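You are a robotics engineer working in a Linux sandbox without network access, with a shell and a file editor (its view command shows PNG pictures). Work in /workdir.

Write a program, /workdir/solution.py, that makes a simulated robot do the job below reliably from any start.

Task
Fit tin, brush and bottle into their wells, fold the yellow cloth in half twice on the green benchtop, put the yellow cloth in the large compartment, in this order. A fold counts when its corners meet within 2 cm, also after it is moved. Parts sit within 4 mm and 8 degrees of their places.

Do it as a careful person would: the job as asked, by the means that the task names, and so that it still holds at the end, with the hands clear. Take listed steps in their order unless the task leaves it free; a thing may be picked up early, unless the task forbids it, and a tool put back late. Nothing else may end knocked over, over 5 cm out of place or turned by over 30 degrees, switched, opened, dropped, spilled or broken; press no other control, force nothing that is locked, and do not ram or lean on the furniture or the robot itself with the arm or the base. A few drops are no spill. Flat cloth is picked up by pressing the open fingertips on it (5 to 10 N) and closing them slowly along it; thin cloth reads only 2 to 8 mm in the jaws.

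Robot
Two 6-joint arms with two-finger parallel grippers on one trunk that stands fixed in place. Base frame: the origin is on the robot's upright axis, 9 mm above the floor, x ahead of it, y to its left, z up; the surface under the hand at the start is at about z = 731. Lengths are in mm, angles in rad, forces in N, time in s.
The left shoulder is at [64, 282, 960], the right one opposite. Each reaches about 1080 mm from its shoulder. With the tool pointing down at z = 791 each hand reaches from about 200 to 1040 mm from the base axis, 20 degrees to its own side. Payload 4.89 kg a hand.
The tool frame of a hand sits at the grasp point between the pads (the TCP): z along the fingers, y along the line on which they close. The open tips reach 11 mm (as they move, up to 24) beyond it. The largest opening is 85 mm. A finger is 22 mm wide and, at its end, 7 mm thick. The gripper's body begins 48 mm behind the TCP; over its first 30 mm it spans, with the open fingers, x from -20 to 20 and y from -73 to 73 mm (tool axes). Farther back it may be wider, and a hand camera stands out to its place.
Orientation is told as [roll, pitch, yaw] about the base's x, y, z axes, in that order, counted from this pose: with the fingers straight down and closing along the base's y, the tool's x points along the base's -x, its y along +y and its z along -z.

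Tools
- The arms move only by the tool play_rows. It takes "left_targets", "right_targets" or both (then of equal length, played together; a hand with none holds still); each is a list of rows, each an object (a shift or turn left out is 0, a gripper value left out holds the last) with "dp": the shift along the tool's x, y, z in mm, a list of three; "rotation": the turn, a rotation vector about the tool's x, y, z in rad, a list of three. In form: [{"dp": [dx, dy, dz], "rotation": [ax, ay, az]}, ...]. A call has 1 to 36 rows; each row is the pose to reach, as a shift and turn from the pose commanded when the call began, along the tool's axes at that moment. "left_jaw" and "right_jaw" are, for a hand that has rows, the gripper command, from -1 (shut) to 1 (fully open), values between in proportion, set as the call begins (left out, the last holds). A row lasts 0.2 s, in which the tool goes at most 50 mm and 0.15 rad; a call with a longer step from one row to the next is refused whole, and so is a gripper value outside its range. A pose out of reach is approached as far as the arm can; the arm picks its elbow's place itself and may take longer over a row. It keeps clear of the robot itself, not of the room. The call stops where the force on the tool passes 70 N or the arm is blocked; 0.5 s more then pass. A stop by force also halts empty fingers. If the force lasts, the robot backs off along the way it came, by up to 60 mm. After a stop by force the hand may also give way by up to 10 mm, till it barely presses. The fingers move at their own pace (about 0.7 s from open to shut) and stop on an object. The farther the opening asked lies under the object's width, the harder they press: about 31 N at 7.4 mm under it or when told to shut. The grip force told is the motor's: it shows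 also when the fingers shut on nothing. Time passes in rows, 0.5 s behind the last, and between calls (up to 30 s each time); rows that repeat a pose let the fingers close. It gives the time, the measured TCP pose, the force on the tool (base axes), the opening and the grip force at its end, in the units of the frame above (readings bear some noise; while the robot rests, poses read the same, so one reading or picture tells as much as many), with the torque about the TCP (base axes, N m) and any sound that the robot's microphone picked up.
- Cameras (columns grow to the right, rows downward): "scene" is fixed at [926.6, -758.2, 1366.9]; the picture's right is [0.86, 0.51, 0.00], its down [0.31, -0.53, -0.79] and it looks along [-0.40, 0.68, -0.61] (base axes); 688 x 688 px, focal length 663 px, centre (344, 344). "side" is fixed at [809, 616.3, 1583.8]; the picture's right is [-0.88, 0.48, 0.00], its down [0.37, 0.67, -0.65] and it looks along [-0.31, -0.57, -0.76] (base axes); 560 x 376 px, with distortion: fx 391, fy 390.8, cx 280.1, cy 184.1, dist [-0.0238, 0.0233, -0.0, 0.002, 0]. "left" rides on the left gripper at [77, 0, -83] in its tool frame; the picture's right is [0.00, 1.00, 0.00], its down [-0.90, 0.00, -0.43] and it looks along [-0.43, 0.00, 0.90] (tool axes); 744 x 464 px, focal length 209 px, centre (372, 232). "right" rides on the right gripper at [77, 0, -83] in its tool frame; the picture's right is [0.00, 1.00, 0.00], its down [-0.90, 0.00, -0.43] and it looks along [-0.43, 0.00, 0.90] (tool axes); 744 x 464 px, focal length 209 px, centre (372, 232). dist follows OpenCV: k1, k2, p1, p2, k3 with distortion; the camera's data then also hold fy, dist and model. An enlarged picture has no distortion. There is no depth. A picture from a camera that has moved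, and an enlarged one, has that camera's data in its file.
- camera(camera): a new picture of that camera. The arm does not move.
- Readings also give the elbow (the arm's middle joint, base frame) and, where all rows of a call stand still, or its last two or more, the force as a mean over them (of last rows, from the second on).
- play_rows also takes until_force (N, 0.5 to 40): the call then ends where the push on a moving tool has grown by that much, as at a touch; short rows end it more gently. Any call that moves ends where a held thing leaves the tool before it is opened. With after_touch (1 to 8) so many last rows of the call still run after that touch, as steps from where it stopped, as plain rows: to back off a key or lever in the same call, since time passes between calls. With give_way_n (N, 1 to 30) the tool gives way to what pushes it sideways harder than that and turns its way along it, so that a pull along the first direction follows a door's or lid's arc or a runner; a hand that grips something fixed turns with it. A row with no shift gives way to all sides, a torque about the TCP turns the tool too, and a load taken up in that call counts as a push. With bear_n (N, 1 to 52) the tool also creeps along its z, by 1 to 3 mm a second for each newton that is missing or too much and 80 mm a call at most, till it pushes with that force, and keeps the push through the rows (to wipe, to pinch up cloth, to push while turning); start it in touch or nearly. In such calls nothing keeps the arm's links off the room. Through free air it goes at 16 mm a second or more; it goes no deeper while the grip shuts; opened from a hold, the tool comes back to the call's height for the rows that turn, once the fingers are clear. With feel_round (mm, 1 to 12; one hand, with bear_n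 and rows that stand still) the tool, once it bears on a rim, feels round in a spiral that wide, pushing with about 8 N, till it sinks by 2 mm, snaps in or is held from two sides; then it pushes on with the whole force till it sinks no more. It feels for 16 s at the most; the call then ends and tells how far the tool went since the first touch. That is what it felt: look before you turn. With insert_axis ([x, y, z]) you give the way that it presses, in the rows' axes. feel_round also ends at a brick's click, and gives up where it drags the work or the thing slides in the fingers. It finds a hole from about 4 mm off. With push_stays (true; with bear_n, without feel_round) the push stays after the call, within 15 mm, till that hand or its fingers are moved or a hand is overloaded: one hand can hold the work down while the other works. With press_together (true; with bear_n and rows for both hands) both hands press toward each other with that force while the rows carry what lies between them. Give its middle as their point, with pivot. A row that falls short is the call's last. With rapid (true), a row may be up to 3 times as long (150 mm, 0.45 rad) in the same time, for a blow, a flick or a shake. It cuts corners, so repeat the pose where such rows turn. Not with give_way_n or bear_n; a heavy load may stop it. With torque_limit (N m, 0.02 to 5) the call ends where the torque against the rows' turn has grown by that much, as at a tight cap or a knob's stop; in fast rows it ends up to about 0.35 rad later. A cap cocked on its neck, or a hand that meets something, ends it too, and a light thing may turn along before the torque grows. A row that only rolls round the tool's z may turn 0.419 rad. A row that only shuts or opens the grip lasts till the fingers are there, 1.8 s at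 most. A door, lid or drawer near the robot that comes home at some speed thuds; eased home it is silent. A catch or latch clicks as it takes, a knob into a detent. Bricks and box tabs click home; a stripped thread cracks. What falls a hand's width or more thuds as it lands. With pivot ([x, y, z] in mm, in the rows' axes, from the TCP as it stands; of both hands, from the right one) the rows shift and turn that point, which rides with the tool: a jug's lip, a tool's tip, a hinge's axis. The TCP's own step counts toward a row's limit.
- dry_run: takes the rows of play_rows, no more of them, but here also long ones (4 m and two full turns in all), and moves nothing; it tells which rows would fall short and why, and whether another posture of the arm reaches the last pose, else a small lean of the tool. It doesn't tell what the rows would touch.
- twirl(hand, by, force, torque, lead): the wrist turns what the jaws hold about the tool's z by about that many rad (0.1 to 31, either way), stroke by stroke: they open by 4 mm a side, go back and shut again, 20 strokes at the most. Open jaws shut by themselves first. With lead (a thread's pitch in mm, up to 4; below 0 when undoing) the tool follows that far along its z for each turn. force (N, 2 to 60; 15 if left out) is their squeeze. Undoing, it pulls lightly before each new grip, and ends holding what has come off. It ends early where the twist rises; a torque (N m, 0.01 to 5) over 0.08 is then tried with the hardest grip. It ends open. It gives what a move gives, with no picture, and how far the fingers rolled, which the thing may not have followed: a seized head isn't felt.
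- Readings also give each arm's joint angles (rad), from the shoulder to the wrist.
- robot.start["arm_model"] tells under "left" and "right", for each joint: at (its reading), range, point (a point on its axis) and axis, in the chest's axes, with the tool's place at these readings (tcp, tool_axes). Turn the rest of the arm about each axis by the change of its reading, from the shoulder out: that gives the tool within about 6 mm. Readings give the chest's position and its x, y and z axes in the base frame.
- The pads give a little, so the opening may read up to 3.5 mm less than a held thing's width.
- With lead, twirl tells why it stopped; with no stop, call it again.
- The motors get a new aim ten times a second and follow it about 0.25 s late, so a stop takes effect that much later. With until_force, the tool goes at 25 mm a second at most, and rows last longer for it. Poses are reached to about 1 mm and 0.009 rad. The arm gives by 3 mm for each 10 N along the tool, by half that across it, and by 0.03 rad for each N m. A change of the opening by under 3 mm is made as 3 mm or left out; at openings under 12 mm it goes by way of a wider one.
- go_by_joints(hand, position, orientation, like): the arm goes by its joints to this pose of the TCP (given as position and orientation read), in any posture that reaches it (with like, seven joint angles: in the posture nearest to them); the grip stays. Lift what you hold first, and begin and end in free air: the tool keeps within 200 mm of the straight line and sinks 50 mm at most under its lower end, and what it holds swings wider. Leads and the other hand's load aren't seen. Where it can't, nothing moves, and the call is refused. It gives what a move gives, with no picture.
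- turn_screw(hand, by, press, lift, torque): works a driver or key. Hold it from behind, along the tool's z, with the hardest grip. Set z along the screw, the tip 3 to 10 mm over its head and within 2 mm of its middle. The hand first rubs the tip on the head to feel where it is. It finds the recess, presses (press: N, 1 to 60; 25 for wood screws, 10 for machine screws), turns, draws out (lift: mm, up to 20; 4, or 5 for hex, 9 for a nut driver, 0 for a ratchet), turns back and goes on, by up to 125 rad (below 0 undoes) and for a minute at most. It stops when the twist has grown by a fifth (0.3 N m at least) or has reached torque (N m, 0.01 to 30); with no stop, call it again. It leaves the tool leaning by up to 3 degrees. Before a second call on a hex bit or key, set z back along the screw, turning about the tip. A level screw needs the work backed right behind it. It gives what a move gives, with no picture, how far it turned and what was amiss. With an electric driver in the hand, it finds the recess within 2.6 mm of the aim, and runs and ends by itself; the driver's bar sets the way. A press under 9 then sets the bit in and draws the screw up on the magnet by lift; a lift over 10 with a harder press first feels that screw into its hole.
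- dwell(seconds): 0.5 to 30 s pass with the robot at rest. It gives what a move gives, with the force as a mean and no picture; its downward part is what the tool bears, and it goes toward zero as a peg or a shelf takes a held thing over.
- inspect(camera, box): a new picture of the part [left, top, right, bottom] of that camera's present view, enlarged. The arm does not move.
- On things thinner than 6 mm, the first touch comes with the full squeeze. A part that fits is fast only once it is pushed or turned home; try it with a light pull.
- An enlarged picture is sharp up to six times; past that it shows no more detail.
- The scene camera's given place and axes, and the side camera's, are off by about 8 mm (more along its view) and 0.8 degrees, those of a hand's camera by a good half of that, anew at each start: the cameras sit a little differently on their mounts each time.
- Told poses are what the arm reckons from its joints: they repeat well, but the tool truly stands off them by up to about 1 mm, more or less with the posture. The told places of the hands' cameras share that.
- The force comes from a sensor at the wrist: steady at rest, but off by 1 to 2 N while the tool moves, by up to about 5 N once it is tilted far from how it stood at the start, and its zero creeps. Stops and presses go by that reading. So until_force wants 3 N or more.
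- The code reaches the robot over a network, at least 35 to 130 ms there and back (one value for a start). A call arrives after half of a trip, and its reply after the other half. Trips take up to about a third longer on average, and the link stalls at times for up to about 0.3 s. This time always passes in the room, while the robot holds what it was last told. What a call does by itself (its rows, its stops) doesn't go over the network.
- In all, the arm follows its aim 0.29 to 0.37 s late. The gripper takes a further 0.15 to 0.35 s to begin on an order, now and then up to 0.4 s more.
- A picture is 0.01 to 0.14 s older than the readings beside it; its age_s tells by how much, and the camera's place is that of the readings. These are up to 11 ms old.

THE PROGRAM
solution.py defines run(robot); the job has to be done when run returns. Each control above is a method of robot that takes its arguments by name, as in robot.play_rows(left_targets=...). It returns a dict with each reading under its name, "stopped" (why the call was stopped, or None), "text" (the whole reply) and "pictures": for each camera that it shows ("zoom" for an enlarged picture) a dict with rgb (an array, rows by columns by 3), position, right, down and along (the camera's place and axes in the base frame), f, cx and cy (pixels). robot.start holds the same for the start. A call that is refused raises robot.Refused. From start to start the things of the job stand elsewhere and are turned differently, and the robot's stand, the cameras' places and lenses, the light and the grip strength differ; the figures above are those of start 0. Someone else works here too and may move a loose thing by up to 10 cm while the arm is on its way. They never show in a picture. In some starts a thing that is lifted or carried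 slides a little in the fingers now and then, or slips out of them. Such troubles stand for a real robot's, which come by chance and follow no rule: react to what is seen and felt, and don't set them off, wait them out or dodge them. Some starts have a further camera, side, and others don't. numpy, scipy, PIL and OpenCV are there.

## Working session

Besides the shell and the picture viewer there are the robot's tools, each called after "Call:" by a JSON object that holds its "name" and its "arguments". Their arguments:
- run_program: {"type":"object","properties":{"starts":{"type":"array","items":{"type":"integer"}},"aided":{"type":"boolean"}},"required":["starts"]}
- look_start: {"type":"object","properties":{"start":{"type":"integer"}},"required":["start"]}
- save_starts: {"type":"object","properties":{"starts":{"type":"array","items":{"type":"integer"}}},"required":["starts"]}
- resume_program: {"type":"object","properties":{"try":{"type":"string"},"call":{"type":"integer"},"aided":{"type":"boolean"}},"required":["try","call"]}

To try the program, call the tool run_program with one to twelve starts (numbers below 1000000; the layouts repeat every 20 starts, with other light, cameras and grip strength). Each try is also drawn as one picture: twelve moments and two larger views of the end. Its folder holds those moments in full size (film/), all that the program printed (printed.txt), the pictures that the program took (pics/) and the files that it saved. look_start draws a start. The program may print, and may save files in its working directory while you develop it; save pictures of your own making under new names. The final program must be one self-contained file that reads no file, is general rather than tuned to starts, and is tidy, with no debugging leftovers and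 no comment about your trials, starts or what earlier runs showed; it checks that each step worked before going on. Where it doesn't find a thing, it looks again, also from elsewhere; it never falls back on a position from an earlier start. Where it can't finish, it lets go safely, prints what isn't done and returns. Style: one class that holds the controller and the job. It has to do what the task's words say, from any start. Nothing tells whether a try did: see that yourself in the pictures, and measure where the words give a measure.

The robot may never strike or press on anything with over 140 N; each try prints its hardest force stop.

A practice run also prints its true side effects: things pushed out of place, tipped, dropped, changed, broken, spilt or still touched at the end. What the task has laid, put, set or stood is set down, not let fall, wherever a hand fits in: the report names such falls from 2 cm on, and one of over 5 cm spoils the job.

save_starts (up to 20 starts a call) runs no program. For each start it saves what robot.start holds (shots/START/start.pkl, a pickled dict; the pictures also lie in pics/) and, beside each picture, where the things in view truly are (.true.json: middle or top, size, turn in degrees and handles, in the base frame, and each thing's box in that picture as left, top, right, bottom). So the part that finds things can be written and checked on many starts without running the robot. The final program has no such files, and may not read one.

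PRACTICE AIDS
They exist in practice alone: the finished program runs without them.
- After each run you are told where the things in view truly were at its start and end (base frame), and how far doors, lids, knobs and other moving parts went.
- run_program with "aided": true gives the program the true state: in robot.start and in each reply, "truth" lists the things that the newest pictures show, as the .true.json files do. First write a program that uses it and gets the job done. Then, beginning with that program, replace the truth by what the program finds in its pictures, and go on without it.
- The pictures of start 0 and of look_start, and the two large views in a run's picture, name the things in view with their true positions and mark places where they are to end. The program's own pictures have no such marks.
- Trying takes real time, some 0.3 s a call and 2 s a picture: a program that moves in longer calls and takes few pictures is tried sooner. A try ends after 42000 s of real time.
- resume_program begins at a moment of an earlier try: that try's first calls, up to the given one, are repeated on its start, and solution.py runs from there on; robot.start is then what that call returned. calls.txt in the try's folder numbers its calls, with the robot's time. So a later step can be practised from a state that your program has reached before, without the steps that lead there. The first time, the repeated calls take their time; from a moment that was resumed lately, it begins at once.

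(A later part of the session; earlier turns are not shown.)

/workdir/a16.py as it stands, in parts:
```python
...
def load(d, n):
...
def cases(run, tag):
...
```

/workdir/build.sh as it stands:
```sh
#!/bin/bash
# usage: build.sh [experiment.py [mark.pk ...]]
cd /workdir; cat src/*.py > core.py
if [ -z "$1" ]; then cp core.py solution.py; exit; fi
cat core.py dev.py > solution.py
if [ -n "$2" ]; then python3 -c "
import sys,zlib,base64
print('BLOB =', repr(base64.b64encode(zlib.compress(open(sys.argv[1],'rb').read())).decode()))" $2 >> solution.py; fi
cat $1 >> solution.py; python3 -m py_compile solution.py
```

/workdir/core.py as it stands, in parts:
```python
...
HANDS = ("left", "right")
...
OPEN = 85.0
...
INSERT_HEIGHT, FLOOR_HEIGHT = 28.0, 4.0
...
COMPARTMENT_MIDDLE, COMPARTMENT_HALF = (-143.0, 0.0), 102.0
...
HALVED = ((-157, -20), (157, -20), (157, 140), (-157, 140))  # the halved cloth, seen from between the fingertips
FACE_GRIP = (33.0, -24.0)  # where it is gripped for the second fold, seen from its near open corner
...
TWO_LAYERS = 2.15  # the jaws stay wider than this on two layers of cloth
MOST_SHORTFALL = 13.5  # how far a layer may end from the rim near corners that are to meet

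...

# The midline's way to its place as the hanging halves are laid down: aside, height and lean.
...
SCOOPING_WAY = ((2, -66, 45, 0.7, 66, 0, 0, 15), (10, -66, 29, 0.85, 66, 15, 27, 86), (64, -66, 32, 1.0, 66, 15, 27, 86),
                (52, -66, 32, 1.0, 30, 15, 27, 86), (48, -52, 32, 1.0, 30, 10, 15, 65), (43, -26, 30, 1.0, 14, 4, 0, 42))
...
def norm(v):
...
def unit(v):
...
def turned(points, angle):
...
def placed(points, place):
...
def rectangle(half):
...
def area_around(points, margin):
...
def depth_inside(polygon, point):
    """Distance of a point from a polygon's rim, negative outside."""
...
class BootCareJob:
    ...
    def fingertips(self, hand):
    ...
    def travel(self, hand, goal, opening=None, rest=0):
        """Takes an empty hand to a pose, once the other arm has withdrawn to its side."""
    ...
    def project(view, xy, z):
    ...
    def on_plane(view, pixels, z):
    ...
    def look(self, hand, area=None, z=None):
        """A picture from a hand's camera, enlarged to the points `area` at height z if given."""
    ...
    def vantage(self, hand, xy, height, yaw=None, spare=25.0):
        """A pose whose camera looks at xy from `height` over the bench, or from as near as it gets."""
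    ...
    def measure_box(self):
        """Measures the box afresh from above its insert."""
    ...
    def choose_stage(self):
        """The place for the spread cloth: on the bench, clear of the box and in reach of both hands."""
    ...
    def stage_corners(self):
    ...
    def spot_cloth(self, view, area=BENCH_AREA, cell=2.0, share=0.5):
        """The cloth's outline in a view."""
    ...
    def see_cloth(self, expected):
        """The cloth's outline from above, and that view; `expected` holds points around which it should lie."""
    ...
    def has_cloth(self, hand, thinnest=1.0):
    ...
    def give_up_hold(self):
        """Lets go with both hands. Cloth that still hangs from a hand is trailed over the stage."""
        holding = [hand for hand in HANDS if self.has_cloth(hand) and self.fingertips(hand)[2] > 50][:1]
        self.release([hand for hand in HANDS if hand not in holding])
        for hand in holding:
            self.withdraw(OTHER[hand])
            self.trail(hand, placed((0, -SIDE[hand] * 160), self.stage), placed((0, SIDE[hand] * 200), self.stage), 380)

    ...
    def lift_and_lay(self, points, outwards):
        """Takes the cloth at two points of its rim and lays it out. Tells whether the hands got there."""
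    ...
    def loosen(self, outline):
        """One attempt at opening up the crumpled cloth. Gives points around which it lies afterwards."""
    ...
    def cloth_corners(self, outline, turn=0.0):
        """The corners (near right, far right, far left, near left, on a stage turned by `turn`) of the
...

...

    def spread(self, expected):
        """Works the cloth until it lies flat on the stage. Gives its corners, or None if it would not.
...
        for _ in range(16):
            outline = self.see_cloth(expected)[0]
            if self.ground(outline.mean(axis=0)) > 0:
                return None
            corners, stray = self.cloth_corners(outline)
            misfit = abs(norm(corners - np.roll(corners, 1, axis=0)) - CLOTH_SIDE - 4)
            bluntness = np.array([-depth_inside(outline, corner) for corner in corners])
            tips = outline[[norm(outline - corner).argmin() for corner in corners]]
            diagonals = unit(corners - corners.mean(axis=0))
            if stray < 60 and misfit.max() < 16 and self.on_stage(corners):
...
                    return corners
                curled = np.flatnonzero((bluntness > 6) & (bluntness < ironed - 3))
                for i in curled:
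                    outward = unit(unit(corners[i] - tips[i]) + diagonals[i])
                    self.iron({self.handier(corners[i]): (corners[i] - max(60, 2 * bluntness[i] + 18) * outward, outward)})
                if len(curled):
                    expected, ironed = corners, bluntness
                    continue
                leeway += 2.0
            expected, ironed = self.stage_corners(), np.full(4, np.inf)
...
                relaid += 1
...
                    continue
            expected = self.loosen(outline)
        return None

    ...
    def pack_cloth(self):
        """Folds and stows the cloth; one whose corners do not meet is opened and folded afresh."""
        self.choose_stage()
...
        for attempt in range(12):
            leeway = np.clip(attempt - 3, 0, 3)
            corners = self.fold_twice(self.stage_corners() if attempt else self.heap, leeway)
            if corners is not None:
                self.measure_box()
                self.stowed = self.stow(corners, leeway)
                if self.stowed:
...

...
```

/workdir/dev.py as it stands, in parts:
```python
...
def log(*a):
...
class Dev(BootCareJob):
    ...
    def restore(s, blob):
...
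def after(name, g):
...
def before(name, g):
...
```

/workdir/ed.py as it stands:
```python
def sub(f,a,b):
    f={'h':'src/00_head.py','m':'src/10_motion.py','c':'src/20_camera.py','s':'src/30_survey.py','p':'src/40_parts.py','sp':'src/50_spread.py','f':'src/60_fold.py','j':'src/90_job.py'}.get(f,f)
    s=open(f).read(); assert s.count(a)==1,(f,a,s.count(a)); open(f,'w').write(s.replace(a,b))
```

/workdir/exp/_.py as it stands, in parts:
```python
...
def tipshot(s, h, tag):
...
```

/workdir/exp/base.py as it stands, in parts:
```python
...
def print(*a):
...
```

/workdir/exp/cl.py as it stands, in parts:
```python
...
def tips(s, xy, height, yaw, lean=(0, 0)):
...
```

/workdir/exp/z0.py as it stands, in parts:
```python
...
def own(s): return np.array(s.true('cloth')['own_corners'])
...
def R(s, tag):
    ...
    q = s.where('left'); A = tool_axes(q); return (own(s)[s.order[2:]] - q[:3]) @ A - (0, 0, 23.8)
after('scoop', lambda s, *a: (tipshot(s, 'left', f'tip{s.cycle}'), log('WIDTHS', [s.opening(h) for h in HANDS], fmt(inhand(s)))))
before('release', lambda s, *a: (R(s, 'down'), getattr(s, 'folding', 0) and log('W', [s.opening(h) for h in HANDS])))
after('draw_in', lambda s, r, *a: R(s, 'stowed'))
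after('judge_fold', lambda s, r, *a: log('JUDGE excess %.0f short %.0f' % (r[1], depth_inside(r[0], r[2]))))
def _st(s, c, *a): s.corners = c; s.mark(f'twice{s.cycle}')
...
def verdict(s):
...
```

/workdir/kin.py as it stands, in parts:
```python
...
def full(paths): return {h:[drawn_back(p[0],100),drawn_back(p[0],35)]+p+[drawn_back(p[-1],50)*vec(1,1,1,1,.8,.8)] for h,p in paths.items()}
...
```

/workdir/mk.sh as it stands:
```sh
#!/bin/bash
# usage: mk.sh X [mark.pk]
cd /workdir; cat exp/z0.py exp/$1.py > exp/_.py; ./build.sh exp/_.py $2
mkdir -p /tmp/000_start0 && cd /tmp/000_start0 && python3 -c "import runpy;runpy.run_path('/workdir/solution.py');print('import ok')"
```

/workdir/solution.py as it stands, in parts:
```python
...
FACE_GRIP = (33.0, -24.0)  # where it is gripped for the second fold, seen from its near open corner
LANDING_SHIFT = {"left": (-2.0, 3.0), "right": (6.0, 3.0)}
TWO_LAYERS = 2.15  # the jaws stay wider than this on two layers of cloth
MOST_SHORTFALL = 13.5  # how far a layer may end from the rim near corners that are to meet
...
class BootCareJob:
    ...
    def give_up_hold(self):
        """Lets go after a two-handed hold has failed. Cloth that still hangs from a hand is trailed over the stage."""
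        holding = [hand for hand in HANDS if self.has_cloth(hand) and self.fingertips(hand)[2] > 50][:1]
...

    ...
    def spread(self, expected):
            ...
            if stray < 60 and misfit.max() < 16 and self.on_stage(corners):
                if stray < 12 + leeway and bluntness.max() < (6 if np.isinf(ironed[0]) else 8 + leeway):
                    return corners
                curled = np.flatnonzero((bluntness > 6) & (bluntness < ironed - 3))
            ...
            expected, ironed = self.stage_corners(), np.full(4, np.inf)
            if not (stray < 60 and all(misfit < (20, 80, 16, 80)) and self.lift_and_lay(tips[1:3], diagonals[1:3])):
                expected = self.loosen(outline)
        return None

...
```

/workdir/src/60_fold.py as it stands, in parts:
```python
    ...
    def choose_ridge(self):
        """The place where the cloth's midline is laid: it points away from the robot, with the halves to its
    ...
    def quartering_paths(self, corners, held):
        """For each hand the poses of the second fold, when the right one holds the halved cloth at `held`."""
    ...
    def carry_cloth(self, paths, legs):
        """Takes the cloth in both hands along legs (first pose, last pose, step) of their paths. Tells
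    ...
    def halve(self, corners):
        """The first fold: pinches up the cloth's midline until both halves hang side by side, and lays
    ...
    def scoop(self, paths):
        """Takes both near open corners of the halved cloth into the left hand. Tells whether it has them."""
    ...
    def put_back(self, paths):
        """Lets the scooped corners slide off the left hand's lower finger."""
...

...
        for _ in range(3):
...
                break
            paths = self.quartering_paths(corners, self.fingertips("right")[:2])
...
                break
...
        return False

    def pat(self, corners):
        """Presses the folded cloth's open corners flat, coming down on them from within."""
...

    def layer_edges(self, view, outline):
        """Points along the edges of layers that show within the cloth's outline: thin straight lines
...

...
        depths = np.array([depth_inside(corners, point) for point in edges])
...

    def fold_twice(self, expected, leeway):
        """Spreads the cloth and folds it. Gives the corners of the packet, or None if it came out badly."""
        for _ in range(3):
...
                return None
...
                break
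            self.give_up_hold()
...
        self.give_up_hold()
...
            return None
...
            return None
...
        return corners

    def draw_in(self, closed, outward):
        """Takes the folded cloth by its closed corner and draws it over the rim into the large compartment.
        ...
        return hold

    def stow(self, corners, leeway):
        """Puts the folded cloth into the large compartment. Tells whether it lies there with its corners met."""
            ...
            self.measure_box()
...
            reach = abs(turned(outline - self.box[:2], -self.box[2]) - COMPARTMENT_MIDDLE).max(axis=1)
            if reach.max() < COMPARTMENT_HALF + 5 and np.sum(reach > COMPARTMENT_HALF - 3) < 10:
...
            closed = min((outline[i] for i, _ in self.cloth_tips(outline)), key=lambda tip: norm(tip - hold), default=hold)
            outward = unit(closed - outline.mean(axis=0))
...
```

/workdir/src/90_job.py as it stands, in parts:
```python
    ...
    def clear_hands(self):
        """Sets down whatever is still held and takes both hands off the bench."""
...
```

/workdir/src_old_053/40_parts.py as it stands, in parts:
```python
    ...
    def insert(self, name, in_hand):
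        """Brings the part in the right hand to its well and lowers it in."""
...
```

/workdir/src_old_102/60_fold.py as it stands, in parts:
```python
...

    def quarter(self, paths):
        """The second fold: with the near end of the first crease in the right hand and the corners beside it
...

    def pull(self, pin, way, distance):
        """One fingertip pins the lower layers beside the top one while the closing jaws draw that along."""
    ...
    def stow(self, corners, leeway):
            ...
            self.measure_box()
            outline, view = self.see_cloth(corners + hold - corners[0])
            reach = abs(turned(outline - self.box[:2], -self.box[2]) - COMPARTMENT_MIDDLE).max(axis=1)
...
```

View /workdir/view/m.jpg

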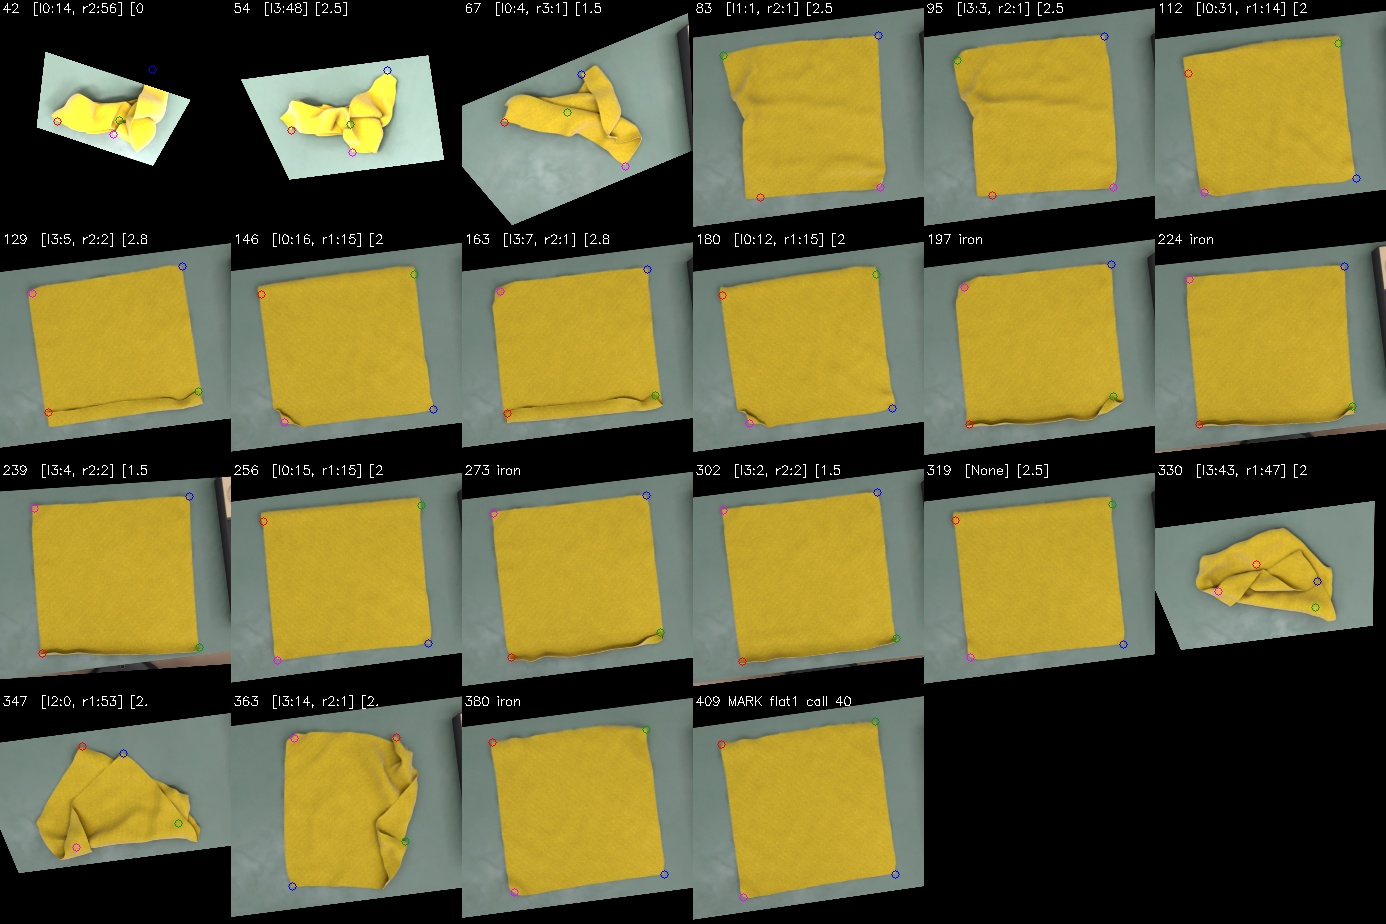

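```bash
cd /workdir && cp -r src src_old_102 && cat > /tmp/e.py <<'EOF'
import sys; sys.path.insert(0, '/workdir')
from ed import sub
import re
sub('h', '''LANDING_SHIFT = {"left": (-2.0, 3.0), "right": (6.0, 3.0)}
''', '''LANDING_SHIFT = {"left": (-4.0, 1.0), "right": (4.0, 1.0)}  # from the grips' mirror images: ahead and aside
''')
sub('h', '''near corners that are to meet
''', '''near corners that are to meet

# What a fold leaves: the lengths of its sides, their tolerance, and the places where corners are to meet.
ONCE_FOLDED = dict(sides=(318, 157, 318, 157), tolerance=11, meeting=[2, 3])
TWICE_FOLDED = dict(sides=(156, 156, 156, 156), tolerance=23, meeting=[2])
''')
sub('sp', '''    def spread(self, expected):
        """Works the cloth until it lies flat on the stage. Gives its corners, or None if it would not."""
        ironed, leeway = np.full(4, np.inf), 0.0
''', '''    def curl(self, hand, corner, corners):
        """How far the spread cloth falls short of one of its corners, seen from right above that."""
        self.travel(hand, self.vantage(hand, corner, 260), OPEN, rest=2)
        view = self.look(hand, rectangle((70, 70)) + corner - 40 * unit(corner - corners.mean(axis=0)), self.bench_z)
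        outline = self.spot_cloth(view, area_around(corners, 40), 1.0, share=0.2)
        return np.inf if outline is None else -depth_inside(outline, corner)

    def spread(self, expected):
        """Works the cloth until it lies flat on the stage. Gives its corners, or None if it would not.
        The far corners get a closer look, since the first fold hides them."""
        ironed, leeway, relaid = np.full(4, np.inf), 0.0, 0
''')
sub('sp', '''                if stray < 12 + leeway and bluntness.max() < (6 if np.isinf(ironed[0]) else 8 + leeway):
''', '''                if (stray < 12 + leeway and bluntness.max() < (6 if np.isinf(ironed[0]) else 8 + leeway)
                        and all(self.curl(hand, corners[i], corners) < 8.5 + leeway / 3 for hand, i in zip(HANDS, (2, 1)))):
''')
sub('sp', '''            if not (stray < 60 and all(misfit < (20, 80, 16, 80)) and self.lift_and_lay(tips[1:3], diagonals[1:3])):
                expected = self.loosen(outline)
''', '''            if stray < 60 and all(misfit < (20, 80, 16, 80)):
                relaid += 1
                hem = [1, 2] if relaid % 4 else [0, 1]  # a rolled hem opens when it hangs lengthwise
                if self.lift_and_lay(tips[hem], diagonals[hem]):
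                    continue
            expected = self.loosen(outline)
''')
f = open('/workdir/src/60_fold.py').read()
a, b = f.index('    def quarter(self, paths):'), f.index('    def pat(self')
f = f[:a] + '''    def quarter(self, leeway):
        """The second fold, once the first has passed its check: with the near end of the crease in the right hand
        and the corners beside it in the left, turns that half over. Tells whether it was laid."""
        for _ in range(3):
            corners, flaw = self.judge_fold(ONCE_FOLDED, *self.see_cloth(placed(HALVED, self.ridge)))
            if flaw > leeway or norm(corners - placed(HALVED, self.ridge)).max() > 45:
                break
            paths = self.quartering_paths(corners, self.fingertips("right")[:2])
            if self.scoop(paths):
                return self.carry_cloth(paths, ((len(SCOOPING_WAY), None, 15),)) and self.has_cloth("left", TWO_LAYERS)
            if not self.has_cloth("right"):
                break
            self.put_back(paths)
        return False

''' + f[b:]
a, b = f.index('    def pull(self'), f.index('    def draw_in(self')
f = f[:a] + '''    def judge_fold(self, fold, outline, view, turn=0.0):
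        """The folded cloth's corners, and by how much it fails at worst: in its shape, or in that
        a layer ends short of corners that are to meet."""
        corners, stray = self.cloth_corners(outline, turn)
        meeting, edges = corners[fold["meeting"]], self.layer_edges(view, outline)
        depths = np.array([depth_inside(corners, point) for point in edges])
        near = norm(edges[:, None] - meeting).min(axis=1) < 60
        misfit = abs(norm(np.roll(corners, -1, axis=0) - corners) - fold["sides"]).max()
        bluntness = max(-depth_inside(outline, corner) for corner in meeting)
        return corners, max(misfit - fold["tolerance"], stray - 26, bluntness - 12,
                            (depths * near).max() - MOST_SHORTFALL, depths.max() - 48)

    def fold_twice(self, expected, leeway):
        """Spreads the cloth and folds it. Gives the corners of the packet, or None if it came out badly."""
        for _ in range(3):
            corners = self.spread(expected)
            if corners is None:
                return None
            if self.halve(corners):
                break
            self.give_up_hold()
            expected = self.stage_corners()
        laid = self.has_cloth("right") and self.quarter(leeway)
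        self.give_up_hold()
        if not laid:
            return None
        corners, flaw = self.judge_fold(TWICE_FOLDED, *self.see_cloth(placed(np.maximum(HALVED, (0, -20)), self.ridge)))
        if flaw > leeway:
            return None
        self.pat(corners)
        return corners

''' + f[b:]
a = f.index('            outline, view = self.see_cloth(corners + hold - corners[0])')
b = f.index('            closed = min((outline[i]')
f = f[:a] + '''            outline, view = self.see_cloth(hold + turned(rectangle((80, 80)) + (-72, 72), self.box[2]))
            reach = abs(turned(outline - self.box[:2], -self.box[2]) - COMPARTMENT_MIDDLE).max(axis=1)
            if reach.max() < COMPARTMENT_HALF + 5 and np.sum(reach > COMPARTMENT_HALF - 3) < 10:
                return self.judge_fold(TWICE_FOLDED, outline, view, np.pi / 2)[1] <= leeway
''' + f[b:]
open('/workdir/src/60_fold.py', 'w').write(f)
sub('sp', '"""Lets go after a two-handed hold has failed. Cloth', '"""Lets go with both hands. Cloth')
sub('j', '''        self.choose_stage()
''', '''        self.choose_stage()
        self.choose_ridge()
''')
EOF
python3 /tmp/e.py && cat src/*.py > core.py && python3 names.py core.py && cat > a20.py <<'EOF'
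from a16 import *
run = sys.argv[1]
for tag, fold, turn in (('corners', ONCE_FOLDED, 0), ('REL seen2', TWICE_FOLDED, 0), ('REL end', TWICE_FOLDED, np.pi / 2)):
    out = []
    for d, n, l in cases(run, tag):
        s, v, p = load(d, n); o = pickle.load(open(f'{d}/o{n:03d}.pk', 'rb'))['outline']
        x = '%s:%.0f' % (d[14:], s.judge_fold(fold, o, v, turn)[1])
        if turn:
            reach = abs(turned(o - s.box[:2], -s.box[2]) - COMPARTMENT_MIDDLE).max(axis=1); x += '(%d,%d)' % (reach.max(), np.sum(reach > COMPARTMENT_HALF - 3))
        out.append(x)
    print(tag, ' '.join(out))
EOF
python3 a20.py 102; cat exp/z2.py
```

```text
undefined attrs []
unused methods ['__init__', 'run']
undefined names ['trouble']
unused top ['run']
corners 0:-6 0:4 0:3 1:-7 1:-8 3:-9 3:-7 3:-7 4:-6 5:-7 5:-8 6:-6 6:-7 8:-8 8:-2 10:-7 10:-3 10:-5 12:-8 12:-6 13:-6 13:-6 13:-3 13:7 15:-8 15:-6 15:-7 17:-7 17:-7
REL seen2 0:-9 0:4 0:-4 1:-4 1:-8 3:-5 3:-11 3:-11 4:-4 5:-7 5:-5 6:-5 6:-6 8:-8 8:-10 10:-8 10:-4 10:-8 12:-5 12:-3 13:-8 13:-7 13:25 15:-9 15:-5 15:-5 17:-11 17:-12
REL end 0:-3(96,0) 0:15(92,0) 0:-7(88,0) 1:-3(91,0) 1:29(89,0) 3:-9(94,0) 3:-9(91,0) 3:-8(91,0) 4:-6(88,0) 5:4(90,0) 5:22(95,0) 6:7(92,0) 6:-2(88,0) 8:-5(94,0) 8:-7(104,25) 10:-0(97,0) 10:-1(94,0) 10:-8(107,44) 12:2(98,0) 12:-5(102,17) 13:-5(94,0) 13:-1(104,20) 13:27(108,48) 15:-2(96,0) 15:-5(92,0) 15:-3(91,0) 17:-8(102,15) 17:-8(85,0)
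def misdrop(name, offset, height):
    real = Dev.lower_into_well; done = []
    def f(s, n, standing):
        if n != name or done: return real(s, n, standing)
        done.append(1); w = s.well(n); g = pose(w[:2] + turned(offset, s.box[2]), standing, s.easy_yaw('right', w, w[2]))
        s.carry('right', n, g); s.move({'right': at_height(g, standing + height)}, until_force=5); log('MISDROP', name)
    Dev.lower_into_well = f
@guarded
def run(s):
    if START == 29: misdrop('brush', (55, 0), 44)
    try: s.run()
    finally: verdict(s); R(s, 'final')
```

```bash
cd /workdir && cat > /tmp/e.py <<'EOF'
import sys; sys.path.insert(0, '/workdir')
from ed import sub
sub('f', '''            reach = abs(turned(outline - self.box[:2], -self.box[2]) - COMPARTMENT_MIDDLE).max(axis=1)
            if reach.max() < COMPARTMENT_HALF + 5 and np.sum(reach > COMPARTMENT_HALF - 3) < 10:
''', '''            at_rim = self.on_plane(view, self.project(view, outline, self.bench_z + 3), self.bench_z + INSERT_HEIGHT)
            if abs(turned(at_rim - self.box[:2], -self.box[2]) - COMPARTMENT_MIDDLE).max() < COMPARTMENT_HALF - 1:
''')
sub('/workdir/exp/z0.py', '''after('judge_fold', lambda s, r, *a: log('JUDGE excess %.0f short %.0f' % (r[1], depth_inside(r[0], r[2]))))''',
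'''after('judge_fold', lambda s, r, *a: (R(s, 'judged'), log('JUDGE %.1f' % r[1])))
def _curl(s, r, hand, corner, cs): t = own(s); t = t[norm(t[:, :2] - corner).argmin()]; log('ABOVE', hand, s.robot.n, 'blunt %.0f' % r, 'z %.0f' % (t[2] - s.bench_z), 'in %.0f' % ((corner - t[:2]) @ unit(corner - cs.mean(0))))
after('curl', _curl)''')
sub('/workdir/exp/z0.py', "(tipshot(s, 'left', f'tip{s.cycle}'), log(", "(log(")
EOF
python3 /tmp/e.py; cat > exp/z3.py <<'EOF'
T0 = time.time()
def _cap(s, *a):
    if time.time() - T0 > 3300: raise RuntimeError('time cap')
before('see_cloth', _cap)
@guarded
def run(s):
    try: s.run()
    finally: verdict(s); R(s, 'final')
EOF
./mk.sh z3 && python3 names.py core.py; cat src/30_survey.py
```

```text
import ok
undefined attrs []
unused methods ['__init__', 'run']
undefined names ['trouble']
unused top ['run']
    # ---------------------------------------------------- bench and box

    def survey(self):
        """Finds the bench, its height and the box, and calibrates both hand cameras on the box."""
        lookouts = {hand: pose((500, SIDE[hand] * 260), self.bench_z + 330, 0.0, (0.15, 0)) for hand in HANDS}
        self.move(lookouts, jaws={hand: OPEN for hand in HANDS}, rest=1)
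        views = [self.look(hand) for hand in HANDS]
        self.map_bench(views)
        self.feel_bench(views)
        self.map_bench(views)
        self.box = self.search("the box", self.spot_box, views, "right")
        self.travel("right", self.vantage("right", self.box[:2], 330), OPEN, rest=1)
        self.box = self.search("the box", self.spot_box, [self.look("right")], "right")
        for hand in ("right", "left"):
            if not any(self.calibrate(hand) for _ in range(3)):
                raise RuntimeError(f"the {hand} camera could not be calibrated")
        self.map_bench([self.calibrated(view) for view in views])
        self.take_stock()

    def bare_bench(self, views):
        plans = [self.plan_view(view, (750, 0), (550, 1000), self.bench_z, 4.0) for view in views]
        bare = np.any([self.tints(colours)["bench"] for colours, _ in plans], axis=0)
        return ndimage.binary_opening(bare, iterations=2), plans[0][1]

    def map_bench(self, views):
        patches = self.blobs(*self.bare_bench(views), least=150000)
        if not patches:
            raise RuntimeError("the green benchtop was not found")
        self.bench = cv2.convexHull(patches[0])[:, 0]

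    def feel_bench(self, views):
        """Finds the bench's height by touching it in its widest bare area."""
        bare, points = self.bare_bench(views)
        room = ndimage.distance_transform_edt(bare) * (norm(points - self.arm_base("right")) < 820)
        spot = points[np.unravel_index(room.argmax(), room.shape)]
        self.travel("right", pose(spot, self.bench_z + 100, self.arm_bearing("right", spot)), opening=0)
        if not self.touch_down("right", self.bench_z - 20, step=5):
            raise RuntimeError("the benchtop was not felt")
        self.bench_z = self.where("right")[2] - tip_length(self.opening("right"))
        self.rise("right", 130)

    def search(self, name, spot, views=(), first="left"):
        """What `spot` finds in the given views or, failing that, in new ones from all over the bench."""
        for view in views:
            found = spot(view)
            if found is not None:
                return found
        for x, y, yaw in ((400, 250, 0), (650, 200, 0), (480, 480, 0), (700, 0, 1.2), (700, 400, -1.2)):
            for hand in (first, OTHER[first]):
                self.travel(hand, self.vantage(hand, vec(x, SIDE[hand] * y), 400, yaw), OPEN, rest=1)
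                found = spot(self.look(hand))
                if found is not None:
                    return found
        raise RuntimeError(f"{name} was not found")

    def spot_box(self, view):
        """The rough place of the insert: a pale warm rectangle with the dark compartment beside it."""
        z = self.bench_z + INSERT_HEIGHT
        colours, points = self.plan_view(view, *BENCH_AREA, z, 2.0)
        tints = self.tints(colours)
        for patch in self.blobs(tints["warm"] & ~tints["dark"], points, least=7000):
            middle, short, long = extent(patch)
            if not (62 < norm(short) < 105 and 175 < norm(long) < 240):
                continue
            for angle in (bearing(short), bearing(-short)):
                place = vec(*middle, angle)
                floor = self.plan_view(view, placed((-120, 0), place), 40, z, 4.0)[0]
                if self.tints(floor)["dark"].mean() > 0.6 and not self.tints(floor)["bench"].mean() > 0.2:
                    return place
        return None

    def insert_outline(self):
        wells = [self.outline(part["well_half"], (0, part["well"]), inward=True)
                 for name, part in PARTS.items() if name not in self.seated]
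        return np.vstack([self.outline(INSERT_HALF)] + wells)

    def look_at_insert(self, hand):
        return self.look(hand, self.insert_top(25), self.bench_z + INSERT_HEIGHT)

    def fit_insert(self, view, rough):
        image, z = view["image"][..., 0], self.bench_z + INSERT_HEIGHT
        starts = [self.fit_outline(view, image, self.outline(INSERT_HALF), rough, z, (14, 6))[:2],
                  self.fit_outline(view, image, self.insert_outline(), rough, z, (7,))[:2]]
        return max((self.fit_outline(view, image, self.insert_outline(), *start, (3, 2)) for start in starts),
                   key=lambda fit: fit[3])

    def calibrate(self, hand):
        """Finds how the camera sits on the hand from views of the insert with the wrist turned."""
        views = []
        for twist, height in ((-1.5, 290), (0.0, 330), (1.5, 290), (0.0, 190)):
            yaw = self.arm_bearing(hand, self.box) + twist
            near = hand == "right"
            self.travel(hand, self.vantage(hand, self.box[:2], height + (0 if near else 70), yaw,
                                           spare=25 if near else 70), OPEN, rest=2)
            views.append(self.look_at_insert(hand))
        z, outline = self.bench_z + INSERT_HEIGHT, self.insert_outline()
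        start = guess = np.append(np.zeros(6), self.box)
        box_trust = vec(0.01, 0.01, 1.0) if hand == "right" else vec(3.0, 3.0, 300.0)
        trust = np.concatenate([[0.6] * 3, [300.0] * 3, box_trust])
        for _ in range(2):
            edges = [self.fit_insert(self.calibrated(view), guess[6:])[2] for view in views]

            def errors(x):
                return np.concatenate([self.edge_errors(self.remounted(dict(view, **view["told"]), x[:6]),
                                                        found, outline, x[6:], z)
                                       for view, found in zip(views, edges)])

            def weighed(x):
                misses = errors(x)
                return np.append(misses / np.sqrt(np.hypot(1, misses / 0.4)), trust * (x - start) * 0.3)

            guess = least_squares(weighed, guess, x_scale=[1, 1, 1, 0.005, 0.005, 0.005, 1, 1, 0.01]).x
            self.mount[hand] = guess[:6]
        if np.median(abs(errors(guess)).reshape(len(views), -1), axis=1).max() > 0.8:
            self.mount[hand] = np.zeros(6)
            self.box = self.search("the box", self.spot_box, [self.look(hand)], "right")
            return False
        if hand == "right":
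            self.box = guess[6:]
        return True

    def measure_box(self):
        """Measures the box afresh from above its insert."""
        for _ in range(4):
            yaw = self.easy_yaw("right", self.box, self.box[2])
            self.travel("right", self.vantage("right", self.box[:2], 240, yaw), OPEN, rest=2)
            view = self.look_at_insert("right")
            place, z, _, share = self.fit_insert(view, self.box)
            if share > 0.5 and abs(z - self.bench_z - INSERT_HEIGHT) < 4:
                self.box = place
                return
            self.box = self.search("the box", self.spot_box, [self.look("right")], "right")
        raise RuntimeError("the box could not be measured")
```

```bash
cd /workdir && cat src/40_parts.py; sed -n 118,147p src/20_camera.py
```

```text
    # ------------------------------------------------------- finding the parts

    def box_outline(self, margin=0.0):
        return placed(rectangle(np.add(BOX_HALF, margin)) + BOX_MIDDLE, self.box)

    def insert_top(self, margin=0.0):
        return placed(rectangle(np.add(INSERT_HALF, margin)), self.box)

    def well(self, name):
        return vec(*placed((0, PARTS[name]["well"]), self.box), self.box[2] + np.pi / 2)

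    def ground(self, xy):
        """The height of the insert, the compartment's floor or the bench, whichever lies at xy."""
        if depth_inside(self.insert_top(3), xy) > 0:
            return INSERT_HEIGHT
        return FLOOR_HEIGHT if depth_inside(self.box_outline(), xy) > 0 else 0.0

    def cloth_patches(self, colours, points, share):
        """The outlines of the large patches on the bench that are at least `share` as yellow as the yellowest."""
        tints = self.tints(colours)
        warm = tints["warm"] & ~tints["red"] & self.region(self.bench, points) & ~self.region(self.insert_top(2), points)
        levels = np.sort(tints["yellowness"][warm & ~tints["dark"]])[::-1]
        count = int(5000 / (points[1, 0, 0] - points[0, 0, 0]) ** 2)
        if len(levels) <= count:
            return []
        yellow = warm & (tints["yellowness"] > share * max(levels[count], 0.42))
        return self.blobs(ndimage.binary_opening(yellow), points, least=5000)

    def shows_lid(self, colours, points):
        return bool(self.blobs(self.tints(colours)["red"] & self.region(self.bench, points), points, least=500))

    def part_mask(self, name, colours, points):
        """The cells of a part's colour. The tin has a red lid and a pale bottom; the brush's wood is
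        warm like cloth and insert, but redder."""
        tints = self.tints(colours)
        if name == "tin":
            return tints["red" if self.shows_lid(colours, points) else "pale"]
        if name == "bottle":
            return tints["blue"]
        wood = tints["warm"] & (tints["redness"] < 0.66) & (norm(points - self.places["tin"][:2]) > 30)
        insert = self.region(self.insert_top(8), points)
        wood &= ~insert | (tints["redness"] > np.percentile(np.append(tints["redness"][wood & insert], 1), 40) + 0.06)
        for patch in self.cloth_patches(colours, points, 0.72):
            wood &= ~ndimage.binary_dilation(self.region(patch, points), iterations=2)
        return wood

    def spot_part(self, name, view, near=None):
        """The rough place of a part in a view, by its colour and shape. It has to stand free and show
        clearly, unless it is looked for `near` the place where it should be."""
        part, cell = PARTS[name], 2.0
        middle, half, foot, best = (*BENCH_AREA, 0, 0.58) if near is None else (near[:2], 150, self.ground(near), 0.3)
        colours, points = self.plan_view(view, middle, half, self.bench_z + foot + part["outline_z"], cell)
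        mask, on_bench = self.part_mask(name, colours, points), self.region(self.bench, points)
        if near is None and name == "brush":
            patches = ndimage.label(self.tints(colours)["warm"] & on_bench)[0]
            mask &= np.bincount(patches.ravel())[patches] * cell ** 2 < 7000
        allowed = ndimage.binary_erosion(on_bench, iterations=10)
        allowed &= ~self.tints(self.plan_view(view, middle, half, self.bench_z + foot, cell)[0])["bench"]
        offsets, found = np.dstack(np.mgrid[-28:29, -28:29]) * cell, None
        for angle in np.arange(0, np.pi, np.pi / 18) if name == "brush" else (0.0,):
            beyond = (abs(turned(offsets, -angle)) - part["half"]).max(axis=-1) if name == "brush" \
                else norm(offsets) - part["half"][0]
            inner, ring = beyond < -1, (beyond > 3) & (beyond < 12)
            score = cv2.filter2D(np.float32(mask), -1, inner / inner.sum() - 0.9 * ring / ring.sum()) * allowed
            if score.max() > best:
                best, found = score.max(), vec(*points[np.unravel_index(score.argmax(), score.shape)], angle)
        return found

    def search_part(self, name, views=()):
        self.places[name] = self.search("the " + name, lambda view: self.spot_part(name, view), views)

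    def take_stock(self):
        """Notes from above where the loose parts and the crumpled cloth lie."""
        self.travel("left", self.vantage("left", vec(450, 130), 450, 0.0), OPEN, rest=1)
        views = [self.look("left")]
        self.heap = self.search("the cloth", self.spot_cloth, views)[::4]
        for name in PARTS:
            self.search_part(name, views)

    def obstacles(self, but):
        """Points [x, y, height] along the rims of everything on the bench but one part."""
        rims = [(resampled(self.box_outline(), 8), INSERT_HEIGHT), (resampled(self.insert_top(), 8), INSERT_HEIGHT),
                (self.heap, HEAP_HEIGHT)]
        for name, part in PARTS.items():
            shape = self.outline((max(part["half"][0], part["width"] / 2), part["width"] / 2))[:, :2]
            if name in self.seated:
                rims.append((placed(shape, self.well(name)), INSERT_HEIGHT - WELL_DEPTH + part["height"]))
            elif name != but:
                rims.append((placed(shape, self.places[name]), part["height"]))
        return np.vstack([np.column_stack([points, np.full(len(points), height)]) for points, height in rims])

    def finger_room(self, name, xy, yaw):
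        """The least gap between the open hand, about to take a part, and the things around it."""
        things = self.obstacles(name)
        over_tips = things[:, 2] - self.ground(xy) - PARTS[name]["tips"]
        hand_half = np.column_stack([np.full(len(things), 14.0),
                                     PARTS[name]["width"] / 2 + np.interp(over_tips, [15, 60], [18, 42])])
        beyond = abs(turned(things[:, :2] - xy, -yaw)) - hand_half
        return beyond.max(axis=1)[over_tips > -3].min(initial=35.0)

    def grasp_yaw(self, hand, name, place):
        if name == "brush":
            return self.easy_yaw(hand, place, place[2])
        straight = self.arm_bearing(hand, place)
        return straight + max(np.arange(-1.5, 1.6, 0.15),
                              key=lambda twist: self.finger_room(name, place[:2], straight + twist) - 3 * abs(twist))

    def look_at_part(self, hand, name, place):
        return self.look(hand, rectangle((65, 65)) + place[:2], self.bench_z + self.ground(place) + PARTS[name]["outline_z"])

    def locate(self, name):
        """Brings the camera of a hand that can take a part straight over it. Gives that hand."""
        for attempt in range(9):
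            rough = self.places[name]
            hand = "right" if self.spare_reach("right", pose(rough, self.bench_z + 135)) > 25 else self.handier(rough)
            self.travel(hand, self.vantage(hand, rough[:2], 215 + self.ground(rough), self.grasp_yaw(hand, name, rough), 5),
                        OPEN, rest=2)
            self.places[name] = self.spot_part(name, self.look(hand), rough)
            if self.places[name] is not None and norm((self.places[name] - rough)[:2]) < 12:
                return hand
            if self.places[name] is None or attempt % 3 == 2:
                self.search_part(name)
        raise RuntimeError(f"the {name} could not be located")

    def fit_part(self, name, view, rough, foot):
        """The exact place of a part that stands upright at the height `foot`, or None if it does not."""
        part, image = PARTS[name], view["image"]
        shade = image[..., 2] - image[..., 0] if name == "bottle" else image[..., 0] - image[..., 1]
        expected = self.bench_z + foot + part["outline_z"]
        place, z, _, share = self.fit_outline(view, shade, self.outline(part["half"]), rough, expected, (8, 4, 2))
        return place if share > 0.82 and abs(z - expected) < 5 else None

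    def lying_place(self, name, view, rough):
        """For a part that has fallen over, where to grip it and the direction of its foot; else None."""
        colours, points = self.plan_view(view, rough[:2], 60, self.bench_z + self.ground(rough) + 22, 1.0)
        if name == "tin":
            return None if self.shows_lid(colours, points) else vec(*rough[:2], self.grasp_yaw(view["hand"], name, rough))
        patches = self.blobs(self.part_mask(name, colours, points), points, least=120)
        if name == "bottle" and len(patches) > 1:
            label, cap = (extent(patch)[0] for patch in patches[:2])
            return vec(*(label + 0.25 * (cap - label)), bearing(label - cap))
        if name == "brush" and self.ground(rough) == 0:
            across = heading(rough[2] + np.pi / 2)
            along, aside = np.moveaxis(turned(points - rough[:2], -rough[2]), -1, 0)
            brown = self.tints(colours)["warm"] & (colours.max(axis=-1) < 0.7)
            bristles = aside[brown & (abs(along) < 25) & (abs(aside) < 28)]
            if len(bristles) > 350:
                return vec(*rough[:2], bearing(np.copysign(1, bristles.mean()) * across))
        return None

    # ------------------------------------------------------- fitting the parts

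    def holds(self, hand):
        return self.asked[hand] == 0 and self.opening(hand) > 15

    def holds_squarely(self, hand, name):
        return self.holds(hand) and abs(self.opening(hand) + 1 - PARTS[name]["width"]) < 3.5

    def take(self, hand, name, view, grasp, shape):
        """Grips a part at the place `grasp`, unless a last look shows that it no longer lies as it did in
        `view`. Tells whether it is held."""
        ground, width = self.bench_z + self.ground(grasp), shape["width"]
        opening = min(width + 16, OPEN)
        over = pose(grasp, ground + shape["height"] + 14 + tip_length(opening), grasp[2])
        self.move({hand: [at_height(over, self.where(hand)[2]), at_height(over, over[2] + 20)]}, jaws={hand: opening})
        self.settle(hand, over)
        was, now = (self.plan_view(seen, grasp[:2], 45, ground + shape["outline_z"], 1.0) for seen in (view, self.look(hand)))
        if self.tints(now[0])["bench"][self.part_mask(name, *was)].mean() > 0.3:
            return False
        if not self.touch_down(hand, ground + shape["tips"] + tip_length(width), force=6):
            self.grip({hand: 0}, rows=6)
        if not self.holds(hand) and shape["height"] < 40:
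            self.nudge(hand, name, grasp)
        return self.holds(hand)

    def nudge(self, hand, name, place):
        """Presses on a low part that could not be gripped and draws it away from what is in the fingers' way."""
        things = self.obstacles(name)[:, :2]
        way = max(map(heading, np.arange(0, 2 * np.pi, 0.4)), key=lambda d: norm(things - place[:2] - 8 * d).min())
        self.rise(hand, 100, step=20)
        self.grip({hand: 0})
        self.touch_down(hand, self.bench_z + 40)
        self.move({hand: self.where(hand) + pose(35 * way, 0)}, step=5, bear_n=4)
        self.rise(hand, 130)

    def let_go(self, hand):
        self.grip({hand: min(self.opening(hand) + 11, OPEN)})
        self.move({hand: drawn_back(self.where(hand), 60)}, step=20)

    def clear_height(self, name, start, end):
        """How high a carried part's foot has to be on the way from start to end."""
        things = self.obstacles(name)
        share = np.clip((things[:, :2] - start) @ (end - start) / max(norm(end - start) ** 2, 1), 0, 1)
        distance = norm(things[:, :2] - start - share[:, None] * (end - start))
        below = np.interp(distance, [60, 61, 110, 111], [0, 45, 70, 500])
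        return max((things[:, 2] - below).max(), 0) + CARRYING_HEIGHT

    def lowest_way(self, hand, name, goal):
        """The poses that carry a part to over `goal` as near the bench as the things on it allow."""
        start = self.where(hand)
        routes = [[start, goal]]
        for share in (0.0, 0.3, 0.6, 0.85, 1.0):
            for aside in (-180, -110, 110, 180):
                via = start + (goal - start) * share
                via[:2] += aside * turned(unit((goal - start)[:2]), np.pi / 2)
                if depth_inside(self.bench, via) > 70 and self.spare_reach(hand, via) > 30:
                    routes.append([start, via, goal])

        def lifted(route):
            stops = np.vstack([route[0]] + [np.linspace(a, b, int(norm((b - a)[:2]) / 30) + 2)[1:]
                                            for a, b in zip(route, route[1:])])
            legs = [self.clear_height(name, a[:2], b[:2]) for a, b in zip(stops, stops[1:])]
            stops[:, 2] = goal[2] + np.maximum(legs[:1] + legs, legs + legs[-1:])
            return stops

        return min(map(lifted, routes), key=lambda way: np.sum((way[:, 2] - goal[2] + 10) ** 2))

    def carry(self, hand, name, goal):
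        """Carries a part to over `goal`, a pose at which its foot would stand on the bench. Before it is
        raised over anything, the hand feels whether it has slid down. Tells whether it got there."""
        way = self.lowest_way(hand, name, goal)
        low = way[:, 2] < goal[2] + CARRYING_HEIGHT + 1
        for i, leg in enumerate(np.split(way, np.flatnonzero(low[:-1] & ~low[1:]) + 1)):
            if i and self.touch_down(hand, goal[2] + 5):
                return False
            if not (self.move({hand: leg}, step=30, until_force=8) and self.holds(hand)):
                return False
        return True

    def bare_spot(self, name, near, hands, room):
        """The spot nearest to `near` that these hands reach and that has `room` around it."""
        things = self.obstacles(name)[:, :2]

        def merit(xy):
            reach = min(self.spare_reach(hand, pose(xy, self.bench_z + 135)) for hand in hands)
            free = min(norm(things - xy).min(), depth_inside(self.bench, xy), -depth_inside(self.box_outline(), xy))
            return min(reach, free, room) - 0.02 * norm(xy - near[:2])

        return max((vec(x, y) for x in range(360, 900, 25) for y in range(-600, 400, 25)), key=merit)

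    def set_aside(self, hand, name, standing):
        """Sets a held part on a bare spot that the right hand reaches. At the height `standing` of the
        hand, its foot is about level with the bench."""
        here = self.where(hand)
        spot = self.bare_spot(name, here, {hand, "right"}, 110)
        yaw = self.easy_yaw(hand, spot, self.arm_bearing("right", spot)) if name == "brush" else here[3]
        self.carry(hand, name, pose(spot, standing, yaw))
        if self.holds(hand):
            self.touch_down(hand, standing - 25)

    def stand_up(self, hand, name, view, lying):
        """Takes a fallen part to a bare spot and turns it upright there."""
        shape, straight = FALLEN[name], self.arm_bearing(hand, lying)
        grasp = vec(*lying[:2], straight + np.clip(wrap(lying[2] - straight), -2.9, 2.9))
        if not self.take(hand, name, view, grasp, shape):
            return
        spot, to_pads = self.bare_spot(name, lying, [hand], 160), tip_length(shape["width"]) - 9

        def leaning(height, lean):
            return drawn_back(pose(spot, self.bench_z + height, yaw, lean * heading(yaw)), to_pads)

        for yaw in self.arm_bearing(hand, spot) + SIDE[hand] * vec(2.2, 2.7, -2.8, -2.4, 1.7):
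            turn = [leaning(40, 0.5), leaning(52, 0.5 - np.pi / 2)]
            down = leaning(12, 0.45 - np.pi / 2)
            if self.can_move({hand: [leaning(60, 0)] + turn + [down, drawn_back(down, 70), leaning(130, 0)]}):
                break
        arrived = self.carry(hand, name, leaning(15, 0))
        for _ in range(shape["turns"] if arrived else 0):
            self.touch_down(hand, self.bench_z + 15)
            height = drawn_back(self.where(hand), -to_pads)[2] - self.bench_z
            self.grip({hand: min(shape["width"] + 8, OPEN)})
            self.move({hand: leaning(height + 2, 0.5)}, until_force=15)
            self.grip({hand: 0})
            self.move({hand: turn}, until_force=15)
        if self.holds(hand):
            self.touch_down(hand, self.bench_z + 15)
        self.places[name] = vec(*self.fingertips(hand)[:2], yaw)
        self.let_go(hand)

    def lower_into_well(self, name, standing):
        """Brings the part in the right hand to its well and lowers it in; failing that, sets it down again."""
        well = self.well(name)
        goal = pose(well, standing, self.easy_yaw("right", well, well[2]))
        on_rim = standing + INSERT_HEIGHT
        if self.carry("right", name, goal):
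            self.settle("right", at_height(goal, on_rim + 12))
            self.touch_down("right", on_rim - WELL_DEPTH - 4, step=2.5)
            if self.where("right")[2] > on_rim - 3 and self.holds_squarely("right", name):
                self.grip({"right": 0}, bear_n=8, feel_round=4)
            if self.where("right")[2] > on_rim - 3 and self.holds_squarely("right", name):
                self.set_aside("right", name, self.where("right")[2] - INSERT_HEIGHT + 5)
        elif self.holds("right"):
            self.touch_down("right", standing - 4)

    def sits_in_well(self, name):
        well, foot = self.well(name), INSERT_HEIGHT - WELL_DEPTH
        yaw = self.easy_yaw("right", well, well[2])
        self.travel("right", self.vantage("right", well[:2], 215 + foot, yaw), OPEN, rest=2)
        place = self.fit_part(name, self.look_at_part("right", name, well), well, foot)
        return place is not None and norm((place - well)[:2]) < 2.5

    def fit_into_well(self, name):
        part = PARTS[name]
        for _ in range(12):
            self.measure_box()
            if norm((self.places[name] - self.well(name))[:2]) < 25 and self.sits_in_well(name):
                self.seated.append(name)
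                return
            hand = self.locate(name)
            rough = self.places[name]
            view, foot = self.look_at_part(hand, name, rough), self.ground(rough)
            exact = self.fit_part(name, view, rough, foot)
            lying = self.lying_place(name, view, rough) if exact is None or name == "tin" else None
            place, askew = rough if exact is None else exact, exact is None and foot > 0
            if lying is not None:
                self.stand_up(hand, name, view, lying)
            elif self.take(hand, name, view, vec(*place[:2], self.grasp_yaw(hand, name, place)),
                           dict(part, tips=5.0) if askew else part):
                standing = self.where(hand)[2] - foot
                if hand == "right" and not askew and self.holds_squarely(hand, name):
                    self.lower_into_well(name, standing)
                else:
                    self.set_aside(hand, name, standing + askew * WELL_DEPTH)
                self.places[name] = self.where(hand)[[0, 1, 3]]
                self.let_go(hand)
        raise RuntimeError(f"the {name} would not go into its well")
    def find_edges(self, view, image, outline, place, z, span):
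        """The pixels where `image` falls most steeply along the normals of a placed outline."""
        points, normals = placed(outline[:, :2], place), turned(outline[:, 2:], place[2])
        steps = np.linspace(-span, span, 61)
        pixels = self.project(view, points[:, None] + steps[:, None] * normals[:, None], np.reshape(z, (-1, 1)))
        profile = ndimage.map_coordinates(image, [pixels[..., 1], pixels[..., 0]], order=1, mode="nearest")
        fall = -ndimage.gaussian_filter1d(profile, 2.0, axis=1, order=1, mode="nearest")
        near_peak = abs(np.arange(len(steps)) - fall.argmax(axis=1)[:, None]) <= 9
        weight = np.maximum(fall - 0.6 * fall.max(axis=1, keepdims=True), 0) * near_peak + 1e-9
        offsets = weight @ steps / weight.sum(axis=1)
        return self.project(view, points + offsets[:, None] * normals, z)

    def edge_errors(self, view, edges, outline, place, z):
        gaps = self.on_plane(view, edges, z) - placed(outline[:, :2], place)
        return (gaps * turned(outline[:, 2:], place[2])).sum(axis=1)

    def fit_outline(self, view, image, outline, place, z, spans):
        """Fits a level outline to a picture's edges. Gives its place, the height that its size
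        speaks for, the edges, and the share of them that lie on it."""
        guess = vec(*place, z)
        for span in spans:
            edges = self.find_edges(view, image, outline, guess[:3], guess[3], span)
            start = guess

            def errors(x):
                return np.append(self.edge_errors(view, edges, outline, x[:3], x[3]), 0.01 * (x - start))

            guess = least_squares(errors, start, loss="cauchy", f_scale=span / 6, x_scale=[1, 1, 0.02, 3]).x
        return guess[:3], guess[3], edges, np.mean(abs(errors(guess)[:-4]) < 0.6)
```

```bash
cd /workdir && cat > exp/j6.py <<'EOF'
@guarded
def run(s):
    s.restore(BLOB); s.choose_ridge(); c = s.fold_twice(s.corners, 0); s.measure_box(); log(s.stow(c, 0)); s.clear_hands()
EOF
./mk.sh j6 runs/087_start2/mark_flat0.pk
```

```text
import ok
```

Call:
{"name": "resume_program", "arguments": {"try": "087_start2", "call": 90, "aided": true}}

```text
start 2: the program ran to its end; ended at 417 s after 61 calls; force stops 0; side effects: none; picture: runs/103_start2/film.png
truly, at the start (base frame, mm): red balm tin middle [628.0, 229.0, 752.0], turned -89.0 degrees; boot brush middle [532.0, -122.0, 753.0], turned -160.0 degrees; small oil bottle middle [511.0, -32.0, 772.0], turned 55.0 degrees; yellow cloth middle [776.0, -64.0, 760.0], its own corners [[734.0, 43.0, 740.0], [759.0, -67.0, 740.0], [892.0, -172.0, 740.0], [702.0, -55.0, 742.0]], 27% lying open; green benchtop top [758.0, -275.0, 739.0], turned -103.0 degrees; large compartment top [494.0, -558.0, 743.0], turned -103.0 degrees; black care box middle [533.0, -567.0, 754.0], turned -103.0 degrees
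truly, at the end (base frame, mm): red balm tin middle [593.0, 347.0, 752.0], turned -75.0 degrees; boot brush middle [691.0, 324.0, 753.0], turned -177.0 degrees; small oil bottle middle [787.0, 303.0, 772.0], turned 89.0 degrees; yellow cloth middle [488.0, -566.0, 751.0], its own corners [[434.0, -482.0, 745.0], [428.0, -475.0, 744.0], [425.0, -480.0, 749.0], [440.0, -481.0, 744.0]], 25% lying open; green benchtop top [758.0, -275.0, 739.0], turned -103.0 degrees; large compartment top [494.0, -558.0, 743.0], turned -103.0 degrees; black care box middle [533.0, -567.0, 754.0], turned -103.0 degrees
```

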